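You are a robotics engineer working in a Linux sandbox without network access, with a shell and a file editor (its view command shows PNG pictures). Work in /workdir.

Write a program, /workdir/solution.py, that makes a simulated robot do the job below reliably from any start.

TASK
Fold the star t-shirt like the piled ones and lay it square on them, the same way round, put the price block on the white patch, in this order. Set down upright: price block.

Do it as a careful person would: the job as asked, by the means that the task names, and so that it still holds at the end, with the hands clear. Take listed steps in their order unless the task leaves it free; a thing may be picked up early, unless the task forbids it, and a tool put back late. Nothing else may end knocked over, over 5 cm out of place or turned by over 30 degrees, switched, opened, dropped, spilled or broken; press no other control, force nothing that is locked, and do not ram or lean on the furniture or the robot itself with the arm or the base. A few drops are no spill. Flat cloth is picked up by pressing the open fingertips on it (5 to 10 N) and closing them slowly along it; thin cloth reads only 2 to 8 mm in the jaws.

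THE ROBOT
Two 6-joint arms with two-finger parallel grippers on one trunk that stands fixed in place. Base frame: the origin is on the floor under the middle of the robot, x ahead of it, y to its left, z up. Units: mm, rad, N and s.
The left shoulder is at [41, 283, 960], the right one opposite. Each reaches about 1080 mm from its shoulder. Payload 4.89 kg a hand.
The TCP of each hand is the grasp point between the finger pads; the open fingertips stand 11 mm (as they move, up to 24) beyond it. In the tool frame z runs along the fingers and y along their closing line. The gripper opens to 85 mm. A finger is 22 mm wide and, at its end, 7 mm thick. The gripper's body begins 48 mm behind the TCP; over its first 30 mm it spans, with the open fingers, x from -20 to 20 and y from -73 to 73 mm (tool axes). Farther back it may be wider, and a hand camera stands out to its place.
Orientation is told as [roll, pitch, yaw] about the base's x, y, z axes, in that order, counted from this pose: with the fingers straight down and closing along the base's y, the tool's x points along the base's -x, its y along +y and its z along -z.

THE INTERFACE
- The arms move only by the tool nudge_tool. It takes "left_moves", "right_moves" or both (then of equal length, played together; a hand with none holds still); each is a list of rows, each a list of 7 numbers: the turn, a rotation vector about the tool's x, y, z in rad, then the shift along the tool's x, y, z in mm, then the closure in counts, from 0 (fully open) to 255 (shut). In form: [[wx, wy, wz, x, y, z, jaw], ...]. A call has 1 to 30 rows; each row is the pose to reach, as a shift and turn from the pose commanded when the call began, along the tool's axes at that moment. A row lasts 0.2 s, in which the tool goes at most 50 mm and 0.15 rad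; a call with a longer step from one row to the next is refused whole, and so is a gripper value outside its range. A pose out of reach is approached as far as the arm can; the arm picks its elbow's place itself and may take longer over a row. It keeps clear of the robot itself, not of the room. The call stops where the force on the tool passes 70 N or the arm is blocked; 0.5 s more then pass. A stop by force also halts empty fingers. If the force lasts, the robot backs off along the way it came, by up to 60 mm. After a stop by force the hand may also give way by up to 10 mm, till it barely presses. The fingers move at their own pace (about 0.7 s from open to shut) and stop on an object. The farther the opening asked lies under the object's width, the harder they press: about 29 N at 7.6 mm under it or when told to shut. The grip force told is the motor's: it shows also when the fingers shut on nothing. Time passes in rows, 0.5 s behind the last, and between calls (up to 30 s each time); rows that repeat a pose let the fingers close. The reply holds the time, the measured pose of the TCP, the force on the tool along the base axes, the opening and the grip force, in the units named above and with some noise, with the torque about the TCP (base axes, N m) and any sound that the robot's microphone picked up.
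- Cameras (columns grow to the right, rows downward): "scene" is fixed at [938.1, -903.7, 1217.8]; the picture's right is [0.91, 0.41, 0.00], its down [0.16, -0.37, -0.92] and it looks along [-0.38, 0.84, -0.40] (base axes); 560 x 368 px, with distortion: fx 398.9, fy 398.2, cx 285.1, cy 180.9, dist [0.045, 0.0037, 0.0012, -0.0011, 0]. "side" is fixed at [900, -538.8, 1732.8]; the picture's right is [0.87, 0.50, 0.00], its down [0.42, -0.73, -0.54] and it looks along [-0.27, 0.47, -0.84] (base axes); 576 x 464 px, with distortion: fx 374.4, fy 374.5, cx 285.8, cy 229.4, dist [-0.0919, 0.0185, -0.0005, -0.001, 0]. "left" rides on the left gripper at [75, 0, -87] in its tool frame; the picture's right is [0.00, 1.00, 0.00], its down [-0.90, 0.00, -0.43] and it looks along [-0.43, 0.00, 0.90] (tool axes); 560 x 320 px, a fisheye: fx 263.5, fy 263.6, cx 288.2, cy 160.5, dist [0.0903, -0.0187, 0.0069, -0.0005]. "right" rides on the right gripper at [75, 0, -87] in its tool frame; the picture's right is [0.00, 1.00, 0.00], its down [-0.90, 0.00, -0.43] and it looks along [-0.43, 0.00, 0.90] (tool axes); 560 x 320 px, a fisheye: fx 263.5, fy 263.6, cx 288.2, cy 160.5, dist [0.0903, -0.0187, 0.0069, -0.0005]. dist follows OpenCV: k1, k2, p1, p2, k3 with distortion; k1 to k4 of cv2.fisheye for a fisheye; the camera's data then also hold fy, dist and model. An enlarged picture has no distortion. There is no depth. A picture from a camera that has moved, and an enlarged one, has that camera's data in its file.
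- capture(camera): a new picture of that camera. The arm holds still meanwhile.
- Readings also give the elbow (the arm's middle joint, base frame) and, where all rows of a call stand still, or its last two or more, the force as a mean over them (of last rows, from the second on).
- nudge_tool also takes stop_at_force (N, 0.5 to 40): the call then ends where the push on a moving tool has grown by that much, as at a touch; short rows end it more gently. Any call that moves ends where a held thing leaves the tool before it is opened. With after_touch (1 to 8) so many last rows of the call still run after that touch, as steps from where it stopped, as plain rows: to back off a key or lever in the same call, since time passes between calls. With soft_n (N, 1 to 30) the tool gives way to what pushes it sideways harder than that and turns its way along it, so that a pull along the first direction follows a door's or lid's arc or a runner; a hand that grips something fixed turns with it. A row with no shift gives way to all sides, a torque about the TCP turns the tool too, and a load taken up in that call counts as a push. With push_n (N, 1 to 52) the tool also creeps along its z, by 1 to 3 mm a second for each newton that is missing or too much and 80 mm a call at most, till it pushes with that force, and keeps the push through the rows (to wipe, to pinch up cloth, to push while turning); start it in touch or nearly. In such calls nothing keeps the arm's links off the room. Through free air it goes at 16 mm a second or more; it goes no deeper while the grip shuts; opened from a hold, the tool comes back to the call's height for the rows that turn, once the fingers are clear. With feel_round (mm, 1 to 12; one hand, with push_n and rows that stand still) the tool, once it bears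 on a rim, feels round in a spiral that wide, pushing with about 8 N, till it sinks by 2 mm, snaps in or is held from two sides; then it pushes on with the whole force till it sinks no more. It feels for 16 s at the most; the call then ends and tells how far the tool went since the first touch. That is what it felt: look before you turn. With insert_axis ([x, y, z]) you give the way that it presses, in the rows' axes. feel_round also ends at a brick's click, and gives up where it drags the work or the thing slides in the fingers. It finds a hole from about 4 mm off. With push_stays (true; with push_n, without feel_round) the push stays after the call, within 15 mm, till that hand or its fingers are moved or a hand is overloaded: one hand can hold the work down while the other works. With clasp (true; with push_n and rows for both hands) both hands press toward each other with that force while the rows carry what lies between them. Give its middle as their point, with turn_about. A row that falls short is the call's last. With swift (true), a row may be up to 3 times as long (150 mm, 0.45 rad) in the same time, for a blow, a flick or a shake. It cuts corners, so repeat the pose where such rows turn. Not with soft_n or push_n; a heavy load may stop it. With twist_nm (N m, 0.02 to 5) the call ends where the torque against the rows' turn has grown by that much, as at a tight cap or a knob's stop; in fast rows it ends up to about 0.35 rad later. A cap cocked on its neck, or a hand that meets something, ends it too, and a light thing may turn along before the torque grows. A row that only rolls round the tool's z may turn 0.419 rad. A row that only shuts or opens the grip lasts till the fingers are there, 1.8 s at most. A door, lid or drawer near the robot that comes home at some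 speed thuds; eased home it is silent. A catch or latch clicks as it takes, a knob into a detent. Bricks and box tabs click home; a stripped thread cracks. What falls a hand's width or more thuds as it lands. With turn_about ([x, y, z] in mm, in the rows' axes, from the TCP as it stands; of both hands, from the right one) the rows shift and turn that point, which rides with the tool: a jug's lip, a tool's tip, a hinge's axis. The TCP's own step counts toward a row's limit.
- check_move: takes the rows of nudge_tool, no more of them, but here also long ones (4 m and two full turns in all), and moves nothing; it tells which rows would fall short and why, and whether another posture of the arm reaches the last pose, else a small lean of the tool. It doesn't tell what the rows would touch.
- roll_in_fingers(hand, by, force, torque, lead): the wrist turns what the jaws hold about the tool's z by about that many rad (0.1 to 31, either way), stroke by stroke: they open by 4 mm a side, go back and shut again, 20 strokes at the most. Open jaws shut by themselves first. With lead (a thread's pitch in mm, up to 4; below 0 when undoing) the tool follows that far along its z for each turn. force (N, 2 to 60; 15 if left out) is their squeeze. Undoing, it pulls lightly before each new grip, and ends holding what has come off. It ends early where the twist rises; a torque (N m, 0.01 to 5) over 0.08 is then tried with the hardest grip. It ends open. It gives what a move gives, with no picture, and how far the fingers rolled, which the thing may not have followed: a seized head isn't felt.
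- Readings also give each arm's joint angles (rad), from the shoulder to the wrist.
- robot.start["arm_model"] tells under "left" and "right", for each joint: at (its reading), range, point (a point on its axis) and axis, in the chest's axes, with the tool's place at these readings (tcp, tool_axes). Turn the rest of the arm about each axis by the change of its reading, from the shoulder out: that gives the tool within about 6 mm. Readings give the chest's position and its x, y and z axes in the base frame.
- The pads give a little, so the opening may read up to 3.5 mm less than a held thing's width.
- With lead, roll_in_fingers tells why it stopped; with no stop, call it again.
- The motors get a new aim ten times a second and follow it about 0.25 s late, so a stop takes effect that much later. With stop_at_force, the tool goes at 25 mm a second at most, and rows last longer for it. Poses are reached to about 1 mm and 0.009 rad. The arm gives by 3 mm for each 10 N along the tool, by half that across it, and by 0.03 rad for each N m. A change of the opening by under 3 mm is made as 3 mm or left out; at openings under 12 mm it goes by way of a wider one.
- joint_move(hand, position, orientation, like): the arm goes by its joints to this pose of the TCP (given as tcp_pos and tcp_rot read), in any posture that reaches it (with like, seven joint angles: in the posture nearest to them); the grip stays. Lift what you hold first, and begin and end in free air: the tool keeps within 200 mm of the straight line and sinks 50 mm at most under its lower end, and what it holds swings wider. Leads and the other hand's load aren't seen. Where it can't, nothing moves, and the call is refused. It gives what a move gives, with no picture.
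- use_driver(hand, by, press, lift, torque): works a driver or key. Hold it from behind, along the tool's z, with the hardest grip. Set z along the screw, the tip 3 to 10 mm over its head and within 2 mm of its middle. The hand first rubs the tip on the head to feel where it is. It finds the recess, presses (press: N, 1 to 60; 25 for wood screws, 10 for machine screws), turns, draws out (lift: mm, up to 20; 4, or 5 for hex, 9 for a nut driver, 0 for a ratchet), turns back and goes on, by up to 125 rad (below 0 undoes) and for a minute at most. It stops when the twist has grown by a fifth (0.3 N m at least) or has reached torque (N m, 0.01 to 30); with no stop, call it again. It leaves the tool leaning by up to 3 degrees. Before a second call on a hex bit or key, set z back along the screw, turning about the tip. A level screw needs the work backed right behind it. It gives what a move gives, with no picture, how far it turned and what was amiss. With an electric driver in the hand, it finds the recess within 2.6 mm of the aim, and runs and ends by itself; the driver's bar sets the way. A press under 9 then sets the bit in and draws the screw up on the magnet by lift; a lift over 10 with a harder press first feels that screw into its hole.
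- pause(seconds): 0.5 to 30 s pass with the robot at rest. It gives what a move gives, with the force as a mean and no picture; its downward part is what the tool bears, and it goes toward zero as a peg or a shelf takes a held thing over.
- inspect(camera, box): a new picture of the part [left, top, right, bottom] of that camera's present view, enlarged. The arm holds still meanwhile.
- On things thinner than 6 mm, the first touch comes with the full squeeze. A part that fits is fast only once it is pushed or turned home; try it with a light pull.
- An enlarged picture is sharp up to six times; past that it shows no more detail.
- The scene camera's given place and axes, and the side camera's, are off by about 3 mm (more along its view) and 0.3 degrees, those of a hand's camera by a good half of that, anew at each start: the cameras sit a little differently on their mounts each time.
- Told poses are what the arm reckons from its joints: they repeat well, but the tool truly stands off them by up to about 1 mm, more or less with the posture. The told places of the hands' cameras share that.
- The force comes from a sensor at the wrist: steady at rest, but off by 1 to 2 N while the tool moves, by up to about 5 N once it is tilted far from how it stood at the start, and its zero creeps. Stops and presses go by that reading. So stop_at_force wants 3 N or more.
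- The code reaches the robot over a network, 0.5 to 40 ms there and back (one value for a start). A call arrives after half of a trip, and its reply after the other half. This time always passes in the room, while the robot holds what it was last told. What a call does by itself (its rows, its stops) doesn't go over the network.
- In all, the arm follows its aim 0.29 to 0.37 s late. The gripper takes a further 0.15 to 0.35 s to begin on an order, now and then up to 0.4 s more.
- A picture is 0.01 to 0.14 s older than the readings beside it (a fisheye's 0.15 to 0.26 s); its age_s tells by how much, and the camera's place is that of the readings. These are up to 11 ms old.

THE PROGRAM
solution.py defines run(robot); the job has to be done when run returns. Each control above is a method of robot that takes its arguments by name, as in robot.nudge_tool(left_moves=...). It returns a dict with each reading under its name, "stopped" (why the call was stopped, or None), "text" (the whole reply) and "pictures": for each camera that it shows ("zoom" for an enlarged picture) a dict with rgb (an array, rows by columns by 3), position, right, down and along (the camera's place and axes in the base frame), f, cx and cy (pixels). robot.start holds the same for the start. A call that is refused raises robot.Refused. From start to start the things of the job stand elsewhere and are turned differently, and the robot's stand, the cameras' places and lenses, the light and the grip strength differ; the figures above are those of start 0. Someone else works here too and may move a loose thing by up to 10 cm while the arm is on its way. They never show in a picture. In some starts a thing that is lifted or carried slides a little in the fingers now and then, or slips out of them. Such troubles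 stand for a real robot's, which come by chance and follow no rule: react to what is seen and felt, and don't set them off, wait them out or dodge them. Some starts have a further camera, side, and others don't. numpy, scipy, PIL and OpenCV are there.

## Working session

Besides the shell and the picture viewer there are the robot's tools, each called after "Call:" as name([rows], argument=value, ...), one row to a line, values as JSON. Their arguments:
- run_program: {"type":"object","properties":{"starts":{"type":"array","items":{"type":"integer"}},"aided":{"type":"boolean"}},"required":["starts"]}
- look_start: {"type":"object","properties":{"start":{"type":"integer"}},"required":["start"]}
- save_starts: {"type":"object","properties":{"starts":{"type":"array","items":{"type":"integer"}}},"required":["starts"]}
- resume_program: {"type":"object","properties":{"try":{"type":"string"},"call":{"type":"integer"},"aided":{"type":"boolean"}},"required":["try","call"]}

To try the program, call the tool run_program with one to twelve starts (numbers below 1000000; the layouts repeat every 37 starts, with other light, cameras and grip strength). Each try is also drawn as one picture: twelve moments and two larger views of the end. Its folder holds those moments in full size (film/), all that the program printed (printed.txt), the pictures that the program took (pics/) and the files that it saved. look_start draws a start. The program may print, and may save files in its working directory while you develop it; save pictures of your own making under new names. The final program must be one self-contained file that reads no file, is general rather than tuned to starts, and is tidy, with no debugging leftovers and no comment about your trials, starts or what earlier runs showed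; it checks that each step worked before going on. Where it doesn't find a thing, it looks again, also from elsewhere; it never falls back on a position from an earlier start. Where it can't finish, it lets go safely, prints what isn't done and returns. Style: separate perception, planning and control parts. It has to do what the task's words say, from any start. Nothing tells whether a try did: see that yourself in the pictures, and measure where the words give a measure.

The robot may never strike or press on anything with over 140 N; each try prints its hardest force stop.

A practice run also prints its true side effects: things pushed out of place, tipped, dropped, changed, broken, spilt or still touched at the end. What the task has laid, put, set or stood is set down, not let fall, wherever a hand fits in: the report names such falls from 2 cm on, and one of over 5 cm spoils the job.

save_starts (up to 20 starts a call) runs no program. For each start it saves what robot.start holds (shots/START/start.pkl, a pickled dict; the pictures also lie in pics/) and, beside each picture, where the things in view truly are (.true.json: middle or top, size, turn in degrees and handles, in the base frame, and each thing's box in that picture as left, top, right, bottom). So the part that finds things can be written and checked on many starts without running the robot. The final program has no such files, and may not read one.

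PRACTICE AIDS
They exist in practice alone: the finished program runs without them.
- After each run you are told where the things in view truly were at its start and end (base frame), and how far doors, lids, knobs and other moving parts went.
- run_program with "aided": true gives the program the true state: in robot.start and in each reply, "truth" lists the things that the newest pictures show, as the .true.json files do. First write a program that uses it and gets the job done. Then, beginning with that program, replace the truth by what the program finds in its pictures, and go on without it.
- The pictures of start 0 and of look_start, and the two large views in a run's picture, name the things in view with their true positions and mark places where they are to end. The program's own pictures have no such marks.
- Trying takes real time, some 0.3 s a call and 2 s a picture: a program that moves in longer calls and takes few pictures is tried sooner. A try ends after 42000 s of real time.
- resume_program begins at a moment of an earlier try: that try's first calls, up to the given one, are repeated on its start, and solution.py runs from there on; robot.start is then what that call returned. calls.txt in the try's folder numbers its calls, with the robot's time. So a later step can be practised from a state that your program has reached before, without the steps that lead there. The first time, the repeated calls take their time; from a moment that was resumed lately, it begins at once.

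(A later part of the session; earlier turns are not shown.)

```bash
cd /workdir/dev; cat f5_job.py; cat sum.sh
```

```text
# --------------------------------------------------------------------------
# The job
# --------------------------------------------------------------------------

LOOKOUTS = [{"left": (510, 400, 1310), "right": (510, -200, 1310)},
            {"left": (600, 150, 1310), "right": (600, -350, 1310)},
            {"left": (520, 600, 1310), "right": (560, 100, 1310)}]
PASSES, LAYS, MISFIT_LIMIT = 12, 3, 24.0
ASKEW = 2.43  # by how much the shirt lies turned when it is laid down by two opposite corners
FOUR_LAYERS = 3.2  # the least opening with both halves of the doubled shirt in the jaws

# How a hand tries for the lowest tip, as (slant, opening, bite, the thickest hold that it keeps). Below a
# sleeve, a hem corner and the other sleeve hang side by side: the left hand goes for the nearer one alone.
TIP_GRIPS = {"left": [(0.2, 54, 13, 3.3), (0.2, 54, 13, 3.3), (0.0, 66, 15, 4.0), (-0.1, 80, 20, 15.0)],
             "right": [(-0.03, 80, 15, 15.0), (-0.03, 80, 15, 15.0), (0.1, 80, 20, 15.0), (-0.1, 80, 25, 15.0)]}


class Job:
    def __init__(self, robot):
        self.rig = Rig(robot)
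        self.arms, self.site = self.rig.arms, Site()
        self.regrip = None  # the hand and the point by which the lying shirt is best taken up anew, if that is known
        self.tip_hand = None  # the hand that last took the shirt by a tip

    # Looking

    def look(self, hand, frame, u_range, v_range, z=0.0, step=1.5, swing=0.0):
        """A top view from a hand's camera. The other hand makes way unless it holds something."""
        corners = np.array([frame.point(u, v, z) for u in u_range for v in v_range])
        arm, direction, other = self.arms[hand], self.site.table.angle + swing, OTHER[hand]
        if self.rig.holds(other):
            ways = self.rig.first_clear({hand: [view_from_above(arm, corners, direction - SIDE[hand] * 0.4 * k, 1.5 - 0.15 * k)]}
                                        for k in range(4))
        else:
            ways = {hand: [view_from_above(arm, corners, direction)], other: [parking(self.arms, self.site.table, other)]}
        self.rig.make_way(ways, rest=2)
        margin = np.array([-20, 20])
        return TopView(self.rig.enlarge(hand, corners), frame, u_range + margin, v_range + margin, z, step)

    def seek(self, what, find, hand, *where):
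        """What a finder makes of a top view, looking from other sides till it finds something."""
        reason = ""
        for swing in (0.0, 0.45, -0.45):
            try:
                found = find(self.look(hand, *where, swing=swing))
            except Trouble as trouble:
                found, reason = None, f": {trouble}"
            if found is not None:
                return found
        raise Trouble(f"{what} is not to be seen{reason}")

    def sight_board(self):
        for lookout in LOOKOUTS:
            self.rig.move({h: [(np.array(lookout[h], float), tool_frame(0, 0.2), JAW_WIDTH)] for h in HANDS}, rest=2)
            found = find_board([self.rig.capture(h) for h in HANDS])
            if found:
                return found
        raise Trouble("the pile and the white patch are not to be seen")

    def locate_pile(self):
        site = self.site
        site.pile, site.pile_size, site.pile_shirt = self.seek(
            "the pile", find_pile, "right", site.pile, (-140, 140), (-130, 130))

    def locate_patch(self):
        site = self.site
        site.patch = self.seek("the white patch", find_patch, "right", site.patch, (-80, 80), (-130, 130), 0, 1.0)

    def locate_tub(self):
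        site = self.site
        v_range = site.table_end - 510, site.table_end + 50
        site.tub = self.seek("the tub", find_tub, "left", site.table, (10, 410), v_range, TUB_HEIGHT, 2.0)

    def locate_shirt(self, v_range, about):
        """The frame of the shirt that lies chest up on the table, and its rim in that frame."""
        def find(view):
            shirt = find_star(view, about)
            return shirt and (shirt, Silhouette(view).rim_in(shirt))

        return self.seek("the star", find, "left", self.site.table, (0, 400), v_range, 6)

    def survey(self):
        site = self.site
        board, star_height = self.sight_board()
        site.table = Frame(at_height(board.origin, self.rig.feel_height("right", board.point(60, 210, 12))), board.angle)
        site.patch = Frame(site.table.point(0, 0, BOARD_HEIGHT), board.angle)
        site.pile = Frame(site.patch.point(PATCH_TO_PILE, 0, star_height + 5), board.angle)
        edge = self.seek("the table's edge", find_edge, "left", site.table, (-140, 0), (170, 520), 0, 2.0)
        site.table = edge.at(0, edge.local(board.origin)[1])
        leftwards = site.table.at(0, 0, -np.pi / 2)
        end = self.seek("the table's end", find_edge, "left", leftwards, (-1000, -650), (40, 440), 0, 2.0)
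        site.table_end = site.table.local(end.origin)[1]
        self.locate_pile()
        self.locate_tub()
        site.tub_home = site.tub
        site.board_home = site.board_aside = site.board()

    # The tub and the board

    def slide_tub(self, goal):
        rig, site = self.rig, self.site
        for _ in range(4):
            if dist(site.tub.origin, goal.origin) < 20 and abs(wrap(site.tub.angle - goal.angle)) < 0.15:
                return
            (p, rot), (q, end_rot) = wall_grips(self.arms["left"], [site.tub, goal])
            try:
                rig.move({"left": [(p + 110 * UP, rot, 34), (p + 40 * UP,)]})
                if not rig.move({"left": [(p,)]}, stop_at_force=8):
                    rig.carry({"left": [(p - UP, rot, 0)]}, rest=3)
                    rig.carry({"left": [(p + 2 * UP,), (q + 2 * UP, end_rot), (q,)]})
            except Trouble as trouble:
                print(f"The tub: {trouble}.")
            rig.let_go(["left"], 30)
            self.locate_tub()
        raise Trouble("the tub does not go where it should")

    def return_tub(self):
        self.locate_tub()
        self.slide_tub(self.site.tub_home)

    def slide_board(self, goal):
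        """Pushes the board along the table till it stands abreast of a frame."""
        rig, site = self.rig, self.site
        for _ in range(4):
            distance, before = site.board_to(goal), site.board()
            if abs(distance) < 15:
                return
            hand, rot, p, q = board_push(self.arms, before, distance)
            rig.make_way({hand: [lean(self.arms[hand], p + 120 * UP, rot), (p + 40 * UP, rot)],
                          OTHER[hand]: [parking(self.arms, site.table, OTHER[hand])]})
            rig.move({hand: [(p - 6 * UP,)]}, stop_at_force=4)
            level = rig.aim[hand][0][2] + 0.5
            if level < p[2] + 4:
                rig.move({hand: [(at_height(p, level),), (at_height(q, level),)]}, stop_at_force=20)
            rig.move({hand: [(rig.aim[hand][0] - 15 * unit(q - p) + 3 * UP,)]})
            rig.let_go([hand], 0)
            site.patch = Frame(site.patch.origin + (rig.aim[hand][0] - p) @ site.table.v * site.table.v, site.patch.angle)
            self.locate_patch()
            site.pile = Frame(site.pile.origin + site.board().origin - before.origin, site.patch.angle)
        raise Trouble("the board does not go where it should")

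    def return_board(self):
        self.slide_board(self.site.board_home)

    def make_room(self):
        """Slides the tub aside, and the board too if the right arm needs that. The block then rides on the board."""
        site = self.site
        room = needed_room(self.arms["right"], site)
        self.slide_tub(site.tub_aside())
        if room:
            self.place_block(beside=-78)
            site.board_aside = site.board_home.under(site.board_home.origin - room * site.table.v)
            self.slide_board(site.board_aside)
            site.table, site.table_end = site.table.at(0, -room), site.table_end + room

    # The shirt

    def take_from_tub(self):
        """Takes the shirt with the left hand if it is heaped in the tub; returns whether it was."""
        rig, site = self.rig, self.site
        view = self.look("left", site.tub, (-130, 130), (-150, 150), 40)
        heap = Silhouette(view, site.tub.beyond(view.points, TUB_SIZE) < 0)
        if heap.area < 12000:
            return False
        p = heap.middle()
        rot = tool_frame(site.table.angle, least_tilt(self.arms["left"], p, site.table.angle) or 0.0)
        for height in (58, 42, 30):
            rig.move({"left": [(p + 165 * UP, rot, 52), (p + height * UP,), (p + (height - 1) * UP, None, 0)]}, rest=4)
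            if rig.holds("left"):
                return True
        raise Trouble("the fingers get no hold of the heap")

    def pick_up(self):
        """Takes the shirt from the tub, the table or the pile; returns the hand that holds it."""
        site, regrip = self.site, self.regrip
        self.regrip = self.tip_hand = None
        if regrip is None and self.take_from_tub():
            return "left"
        view = self.look("left", site.table, (10, 450), (-280, site.table_end), 10, 2.5)
        shirt = Silhouette(view, site.board().beyond(view.points, BOARD_SIZE) > 20)
        if shirt.area > 5000:
            hand, pinch = pick_up_pinch(self.arms, site, shirt, *(regrip or ("left", shirt.middle())))
        else:
            shoulder = site.pile.point(60, 55, 20)
            hand, pinch = "right", Pinch(shoulder, self.arms["right"].outward(shoulder), 40)
        if hand == "right":
            self.rig.move({"left": [parking(self.arms, site.table, "left")]})
        if not self.rig.pinch({hand: pinch}):
            self.regrip = regrip
            raise Trouble("the fingers get no hold of the shirt")
        return hand

    def hold_up(self, hand, other_waypoint):
        """Lifts the shirt to where it hangs free, while the other hand makes way."""
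        arm, tip, place = self.arms[hand], self.rig.tip(hand), hanging_place(self.arms, self.site.table)
        way = [lean(arm, place.point(0, 0, HANG_HEIGHT), tool_frame(arm.outward(place.origin)), 1.2)]
        if tip[2] < place.origin[2] + 330:
            way.insert(0, lean(arm, at_height(tip, place.origin[2] + 340), tool_frame(arm.outward(tip)), 0.5))
        self.rig.move({hand: way, OTHER[hand]: [other_waypoint]})

    def sight_lowest(self, hand, depth, slant):
        """The lowest tip of the shirt that hangs from the other hand, sought about that far down; or None."""
        rig, top = self.rig, self.rig.tip(OTHER[hand])
        tip, pics = top - depth * UP, []
        for swing, rest in (-0.55, 9), (0.45, 2), (0.0, 2):
            direction = self.arms[hand].outward(top) + SIDE[hand] * swing
            rig.move({hand: [view_from_beside(at_height(top, tip[2]), direction)]}, rest=rest)
            pics.append(rig.capture(hand))
            if len(pics) > 1 and (tip := lowest_tip(pics, top, self.site.table.origin[2] + 70, slant)) is None:
                break
        return tip

    def take_lowest(self, hand):
        """The hand takes the lowest tip of the shirt that hangs from the other. Returns how far down that was."""
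        rig, top = self.rig, self.rig.tip(OTHER[hand])
        rot = tool_frame(self.arms[hand].outward(top), 1.3)
        ahead = rot[:, 2]
        for depth, (slant, opening, bite, thickest) in zip((360, 400, 280, 440), TIP_GRIPS[hand]):
            if not rig.holds(OTHER[hand]):
                raise Trouble("the shirt slipped out of a hand")
            tip = self.sight_lowest(hand, depth, slant)
            if tip is None:
                continue
            p = tip + bite * UP - 3 * ahead
            rig.move({hand: [(p - 110 * ahead - 45 * UP, rot, opening), (p + 5 * ahead - 28 * UP,), (p + 5 * ahead,), (p,)]})
            rig.shut(hand)
            if rig.holds(hand) and rig.gap(hand) < thickest:
                self.tip_hand = hand
                return dist(top, tip)
            rig.move({hand: [(p - 3 * ahead, None, 70), (p - 3 * ahead,), (p - 120 * ahead - 20 * UP,)]})
        raise Trouble("the fingers get no hold of the lowest tip")

    def take_corners(self, holder):
        """Passes the shirt on by its lowest tips till both hands hold one, the left hand last. Returns their distance."""
        rig, table = self.rig, self.site.table
        place = hanging_place(self.arms, table)
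        self.hold_up(holder, parking(self.arms, table, OTHER[holder]))
        while True:
            by_tip, taker = holder == self.tip_hand, OTHER[holder]
            length = self.take_lowest(taker)
            if by_tip and taker == "left":
                return length
            rig.carry(way_through(self.arms, [(abreast(place, 0, 420, 0.8 * min(length, 400)), 0.9)]), 240)
            p = rig.aim[holder][0]
            rig.move({holder: [(p + UP, None, JAW_WIDTH)]}, rest=2)
            self.hold_up(taker, (p - 220 * heading(self.arms[holder].outward(place.origin)) + 40 * SIDE[holder] * table.v,))
            holder = taker

    def lay_askew(self, length):
        """Lays the shirt down by two corners, of which the left hand keeps its own. Returns the frame between them."""
        rig, table = self.rig, self.site.table
        spread, lay = askew_lay(self.arms, table, hanging_place(self.arms, table), min(450, length + 20))
        rig.carry(spread, 240, rest=1)
        rig.carry(lay)
        left, right = map(rig.tip, HANDS)
        rig.let_go(["right"], 45)
        return Frame((left + right) / 2, bearing(left - right) - np.pi / 2)

    def locate_askew(self, line):
        """The frame of the shirt that trails from that line, if it lies chest up with its hem in the left hand."""
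        silhouette = self.seek("the shirt", Silhouette, "right", self.site.table, (-10, 380), (140, 580), 5)
        chest_up = find_star(silhouette.view, 0) is not None
        shirt, share = silhouette.fit(outline(-CUFF, -NECK), line.angle - ASKEW)
        mirrored, mirrored_share = silhouette.fit(outline(NECK, CUFF), line.angle + ASKEW)
        if (share < 0.8) == (mirrored_share < 0.8):
            shirt = line.at(45, 0)
        elif share < 0.8:
            shirt = mirrored
        elif chest_up:
            return shirt
        self.regrip = shoulder_grip(shirt, chest_up)
        raise Trouble("it does not hang by the right corners")

    def lay_flat(self, line):
        """Takes the shoulder above the held hem corner and spreads the shirt by that side."""
        rig, table = self.rig, self.site.table
        for inset in (0, 8, 16):
            shirt = self.locate_askew(line)
            shoulder = Pinch(shirt.point(-66 - inset, -145, 2), wrap(shirt.angle + np.pi), 30 + inset, apart=1)
            if rig.pinch({"right": shoulder}):
                break
            rig.let_go(["right"], 45)
        else:
            raise Trouble("the fingers get no hold of the shoulder")
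        lift, lay = flat_lay(self.arms, table, {"left": (rig.tip("left"), tool_frame(table.angle)),
                                                "right": (rig.tip("right"), tool_frame(shoulder.direction, shoulder.tilt))})
        rig.carry(lift, 240, rest=3)
        rig.carry(lay)
        rig.let_go(HANDS, 45)

    def double_up(self, shift):
        """Folds the hem half of the spread shirt under its chest half. Returns the frame of the fold."""
        rig, table = self.rig, self.site.table
        for _ in range(3):
            self.regrip, self.tip_hand = shoulder_grip(table.at(165, 165, -np.pi / 2)), None
            shirt, rim = self.locate_shirt((130, 610), table.angle - np.pi / 2)
            self.regrip = belly_grip(shirt, -290)
            pinches = waist_pinches(table, shirt, rim)
            if rig.pinch(pinches):
                self.regrip = None
                ways = rig.first_clear(half_lay(self.arms, table, shirt, pinches, shift))
                rig.carry({h: way[:3] for h, way in ways.items()}, rest=4)
                rig.carry({h: way[3:] for h, way in ways.items()}, 170)
                left, right = map(rig.tip, HANDS)
                rig.let_go(HANDS, 22)
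                return Frame((left + right) / 2, bearing(left - right) - np.pi / 2)
            rig.let_go(HANDS, 32)
        raise Trouble("the fingers get no hold of the waist")

    def lay_on_pile(self, fold):
        """Lays the doubled shirt on the pile, turning both of its sides under on the way."""
        rig, site = self.rig, self.site
        self.locate_pile()
        for inset in (10, 18, 26, 26):
            shirt, rim = self.locate_shirt(site.table.local(fold.origin)[1] + np.array([-280, 80]), fold.angle)
            found, self.regrip = find_doubled(rim), belly_grip(shirt, -190)
            if found is None:
                raise Trouble("it is not evenly doubled")
            waist, open_end = found
            pinches = side_pinches(shirt, waist, np.clip(open_end - inset, -65, -16 - inset))
            aside = pinches["left"].point - 60 * shirt.u + 165 * UP
            rig.move({"left": [lean(self.arms["left"], aside, tool_frame(shirt.angle, 0.3), gap=34)]})
            if rig.pinch(pinches) and rig.gap("right") > FOUR_LAYERS:
                break
            rig.let_go(HANDS, 40)
        else:
            raise Trouble("the fingers get no hold of the side fold")
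        self.regrip = None
        rise, carry = pile_lay(self.arms, site, shirt, pinches, waist)
        rig.carry(rig.first_clear(rise), 170)
        ways = rig.first_clear(carry)
        rig.carry({h: way[:6] for h, way in ways.items()}, rest=6)
        rig.carry({h: way[6:8] for h, way in ways.items()}, 150, rest=1)
        rig.carry({h: way[8:] for h, way in ways.items()}, 150)
        rig.let_go(HANDS, 26)

    def keep_one_hold(self):
        """Opens the hands but for one that holds the shirt and may keep it. Returns that hand, or None."""
        keeper = next((h for h in HANDS if self.rig.holds(h) and self.regrip is None), None)
        others = [h for h in HANDS if h != keeper and self.rig.opening[h] < 60]
        if others:
            self.rig.let_go(others, 60)
        return keeper

    def put_down(self):
        """Lays the shirt on the table if a hand still has it."""
        hand, table = self.keep_one_hold(), self.site.table
        if hand:
            self.hold_up(hand, parking(self.arms, table, OTHER[hand]))
            place = hanging_place(self.arms, table).point(0, 100, 40)
            self.rig.move({hand: [lean(self.arms[hand], place, tool_frame(self.arms[hand].outward(place)))]}, 150)
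            self.rig.let_go([hand], 60)

    def fold_shirt(self):
        site, lays = self.site, 0
        shift = needed_shift(self.arms["left"], site)
        for _ in range(PASSES):
            try:
                if site.board_to(site.board_aside) < -25:
                    self.put_down()
                    self.slide_board(site.board_aside)
                length = self.take_corners(self.keep_one_hold() or self.pick_up())
                self.lay_flat(self.lay_askew(length))
                fold = self.double_up(shift)
                self.slide_board(site.board_aside.at(0, shift))
                self.lay_on_pile(fold)
                lays += 1
                off = self.seek("the pile", lambda view: misfit(view, site), "right", site.pile, (-140, 140), (-120, 120), 25)
                if off <= MISFIT_LIMIT:
                    return
                if lays == LAYS:
                    print(f"Not done well: the shirt lies on the pile, but {off:.0f} mm off.")
                    return
                raise Trouble(f"it lies {off:.0f} mm off the pile")
            except Trouble as trouble:
                print(f"The shirt is taken up anew: {trouble}.")
        raise Trouble("it did not come out right")

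    # The price block

    def move_block(self, block, spot):
        """Carries the block to a spot, low and lengthwise, so that it would not tip if it slipped."""
        rig, arm = self.rig, self.arms["right"]
        p, rot = block_grip(arm, block, spot.angle + np.pi / 2)
        q, end_rot = block_grip(arm, spot, spot.angle + np.pi / 2)
        rig.move({"right": [(p + 90 * UP, rot, 56)]}, rest=2)
        around = [block.point(u, v, BLOCK_HEIGHT) for u in (-60, 60) for v in (-60, 60)]
        again = find_block(TopView(rig.enlarge("right", around), block, (-60, 60), (-60, 60), BLOCK_HEIGHT))
        if again is None or dist(again.origin, block.origin) > 10:
            raise Trouble("it is no longer where it was seen")
        rig.move({"right": [(p + 32 * UP,)]})
        if rig.move({"right": [(p,)]}, stop_at_force=5):
            raise Trouble("the fingers met something")
        rig.carry({"right": [(p, rot, 0)]}, rest=4)
        if abs(rig.gap("right") - BLOCK_SIZE[0]) > 6:
            raise Trouble("the fingers do not hold it across its width")
        over = q + 24 * UP
        rig.carry({"right": [(at_height(p, over[2]),), (over + spot.local(p)[1] * spot.v, end_rot), (over,)]}, 120, rest=1)
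        rig.move({"right": [(q - 3 * UP,)]}, 25, stop_at_force=4)

    def set_down_block(self):
        """Opens the right hand, first lowering what it may hold till that stands."""
        rig = self.rig
        p = rig.aim["right"][0]
        if rig.holds("right") and abs(rig.state["right_wrist_force"][2]) < 3 and p[2] > self.site.patch.origin[2] + 40:
            rig.move({"right": [(at_height(p, self.site.table.origin[2] + BLOCK_HEIGHT - 5),)]}, 25, stop_at_force=4)
        rig.let_go(["right"], 56)

    def place_block(self, beside=0):
        """Stands the block on the patch, or on the board that far to the left of it."""
        site = self.site
        self.locate_patch()
        spot, abreast_of_patch = site.patch.at(0, beside), site.table.at(0, site.table.local(site.patch.origin)[1])
        for _ in range(6):
            block = site.on_support(
                self.seek("the price block", find_block, "right", abreast_of_patch, (0, 300), (-320, 110), BLOCK_HEIGHT + 4))
            if stands_within(block, spot):
                return
            try:
                self.move_block(block, spot)
            except Trouble as trouble:
                print(f"The price block: {trouble}.")
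            self.set_down_block()
        raise Trouble("the price block does not come to stand in its place")

    # Ending

    def withdraw(self):
        self.rig.make_way({h: [parking(self.arms, self.site.table, h)] for h in HANDS})


def succeeds(step, what):
    try:
        step()
    except Trouble as trouble:
        print(f"Not done: {what}, as {trouble}.")
        return False
    return True


def run(robot):
    job = Job(robot)
    if not succeeds(job.survey, "the whole job"):
        return
    folded = succeeds(job.make_room, "folding the shirt") and succeeds(job.fold_shirt, "folding the shirt")
    if not folded:
        print("Not done: placing the price block, which comes after the shirt.")
        succeeds(job.put_down, "laying the shirt down")
    succeeds(job.return_board, "putting the board back")
    succeeds(job.return_tub, "putting the tub back")
    if folded:
        succeeds(job.place_block, "placing the price block")
    succeeds(job.withdraw, "taking the hands away")
#!/bin/bash
cd /workdir/runs; for d in $1_*; do s=${d##*start}; echo -n "$s L$((${s%%_*}%37)): "; grep -E "^(!!|TIP|fit|pinch F|flat|half|PILED [0-9i]|tilts|Trace)" $d/log.txt | sed -E "s/TIP ([0-9?]) (\[[^]]*\] )?([0-9]+).*/T\1:\3/; s/fit ([0-9.]+).*/f\1/; s/flat hem ([-0-9]+).*/hem\1/; s/The shirt is taken up anew: //; s/a move ended early: //; s/'left': //; s/'right': //; s/tilts //; s/; the commanded.*//; s/ b -.*//; s/half waist //" | cut -c1-90 | tr '\n' ';' | cut -c1-${2:-900}; echo; done
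```

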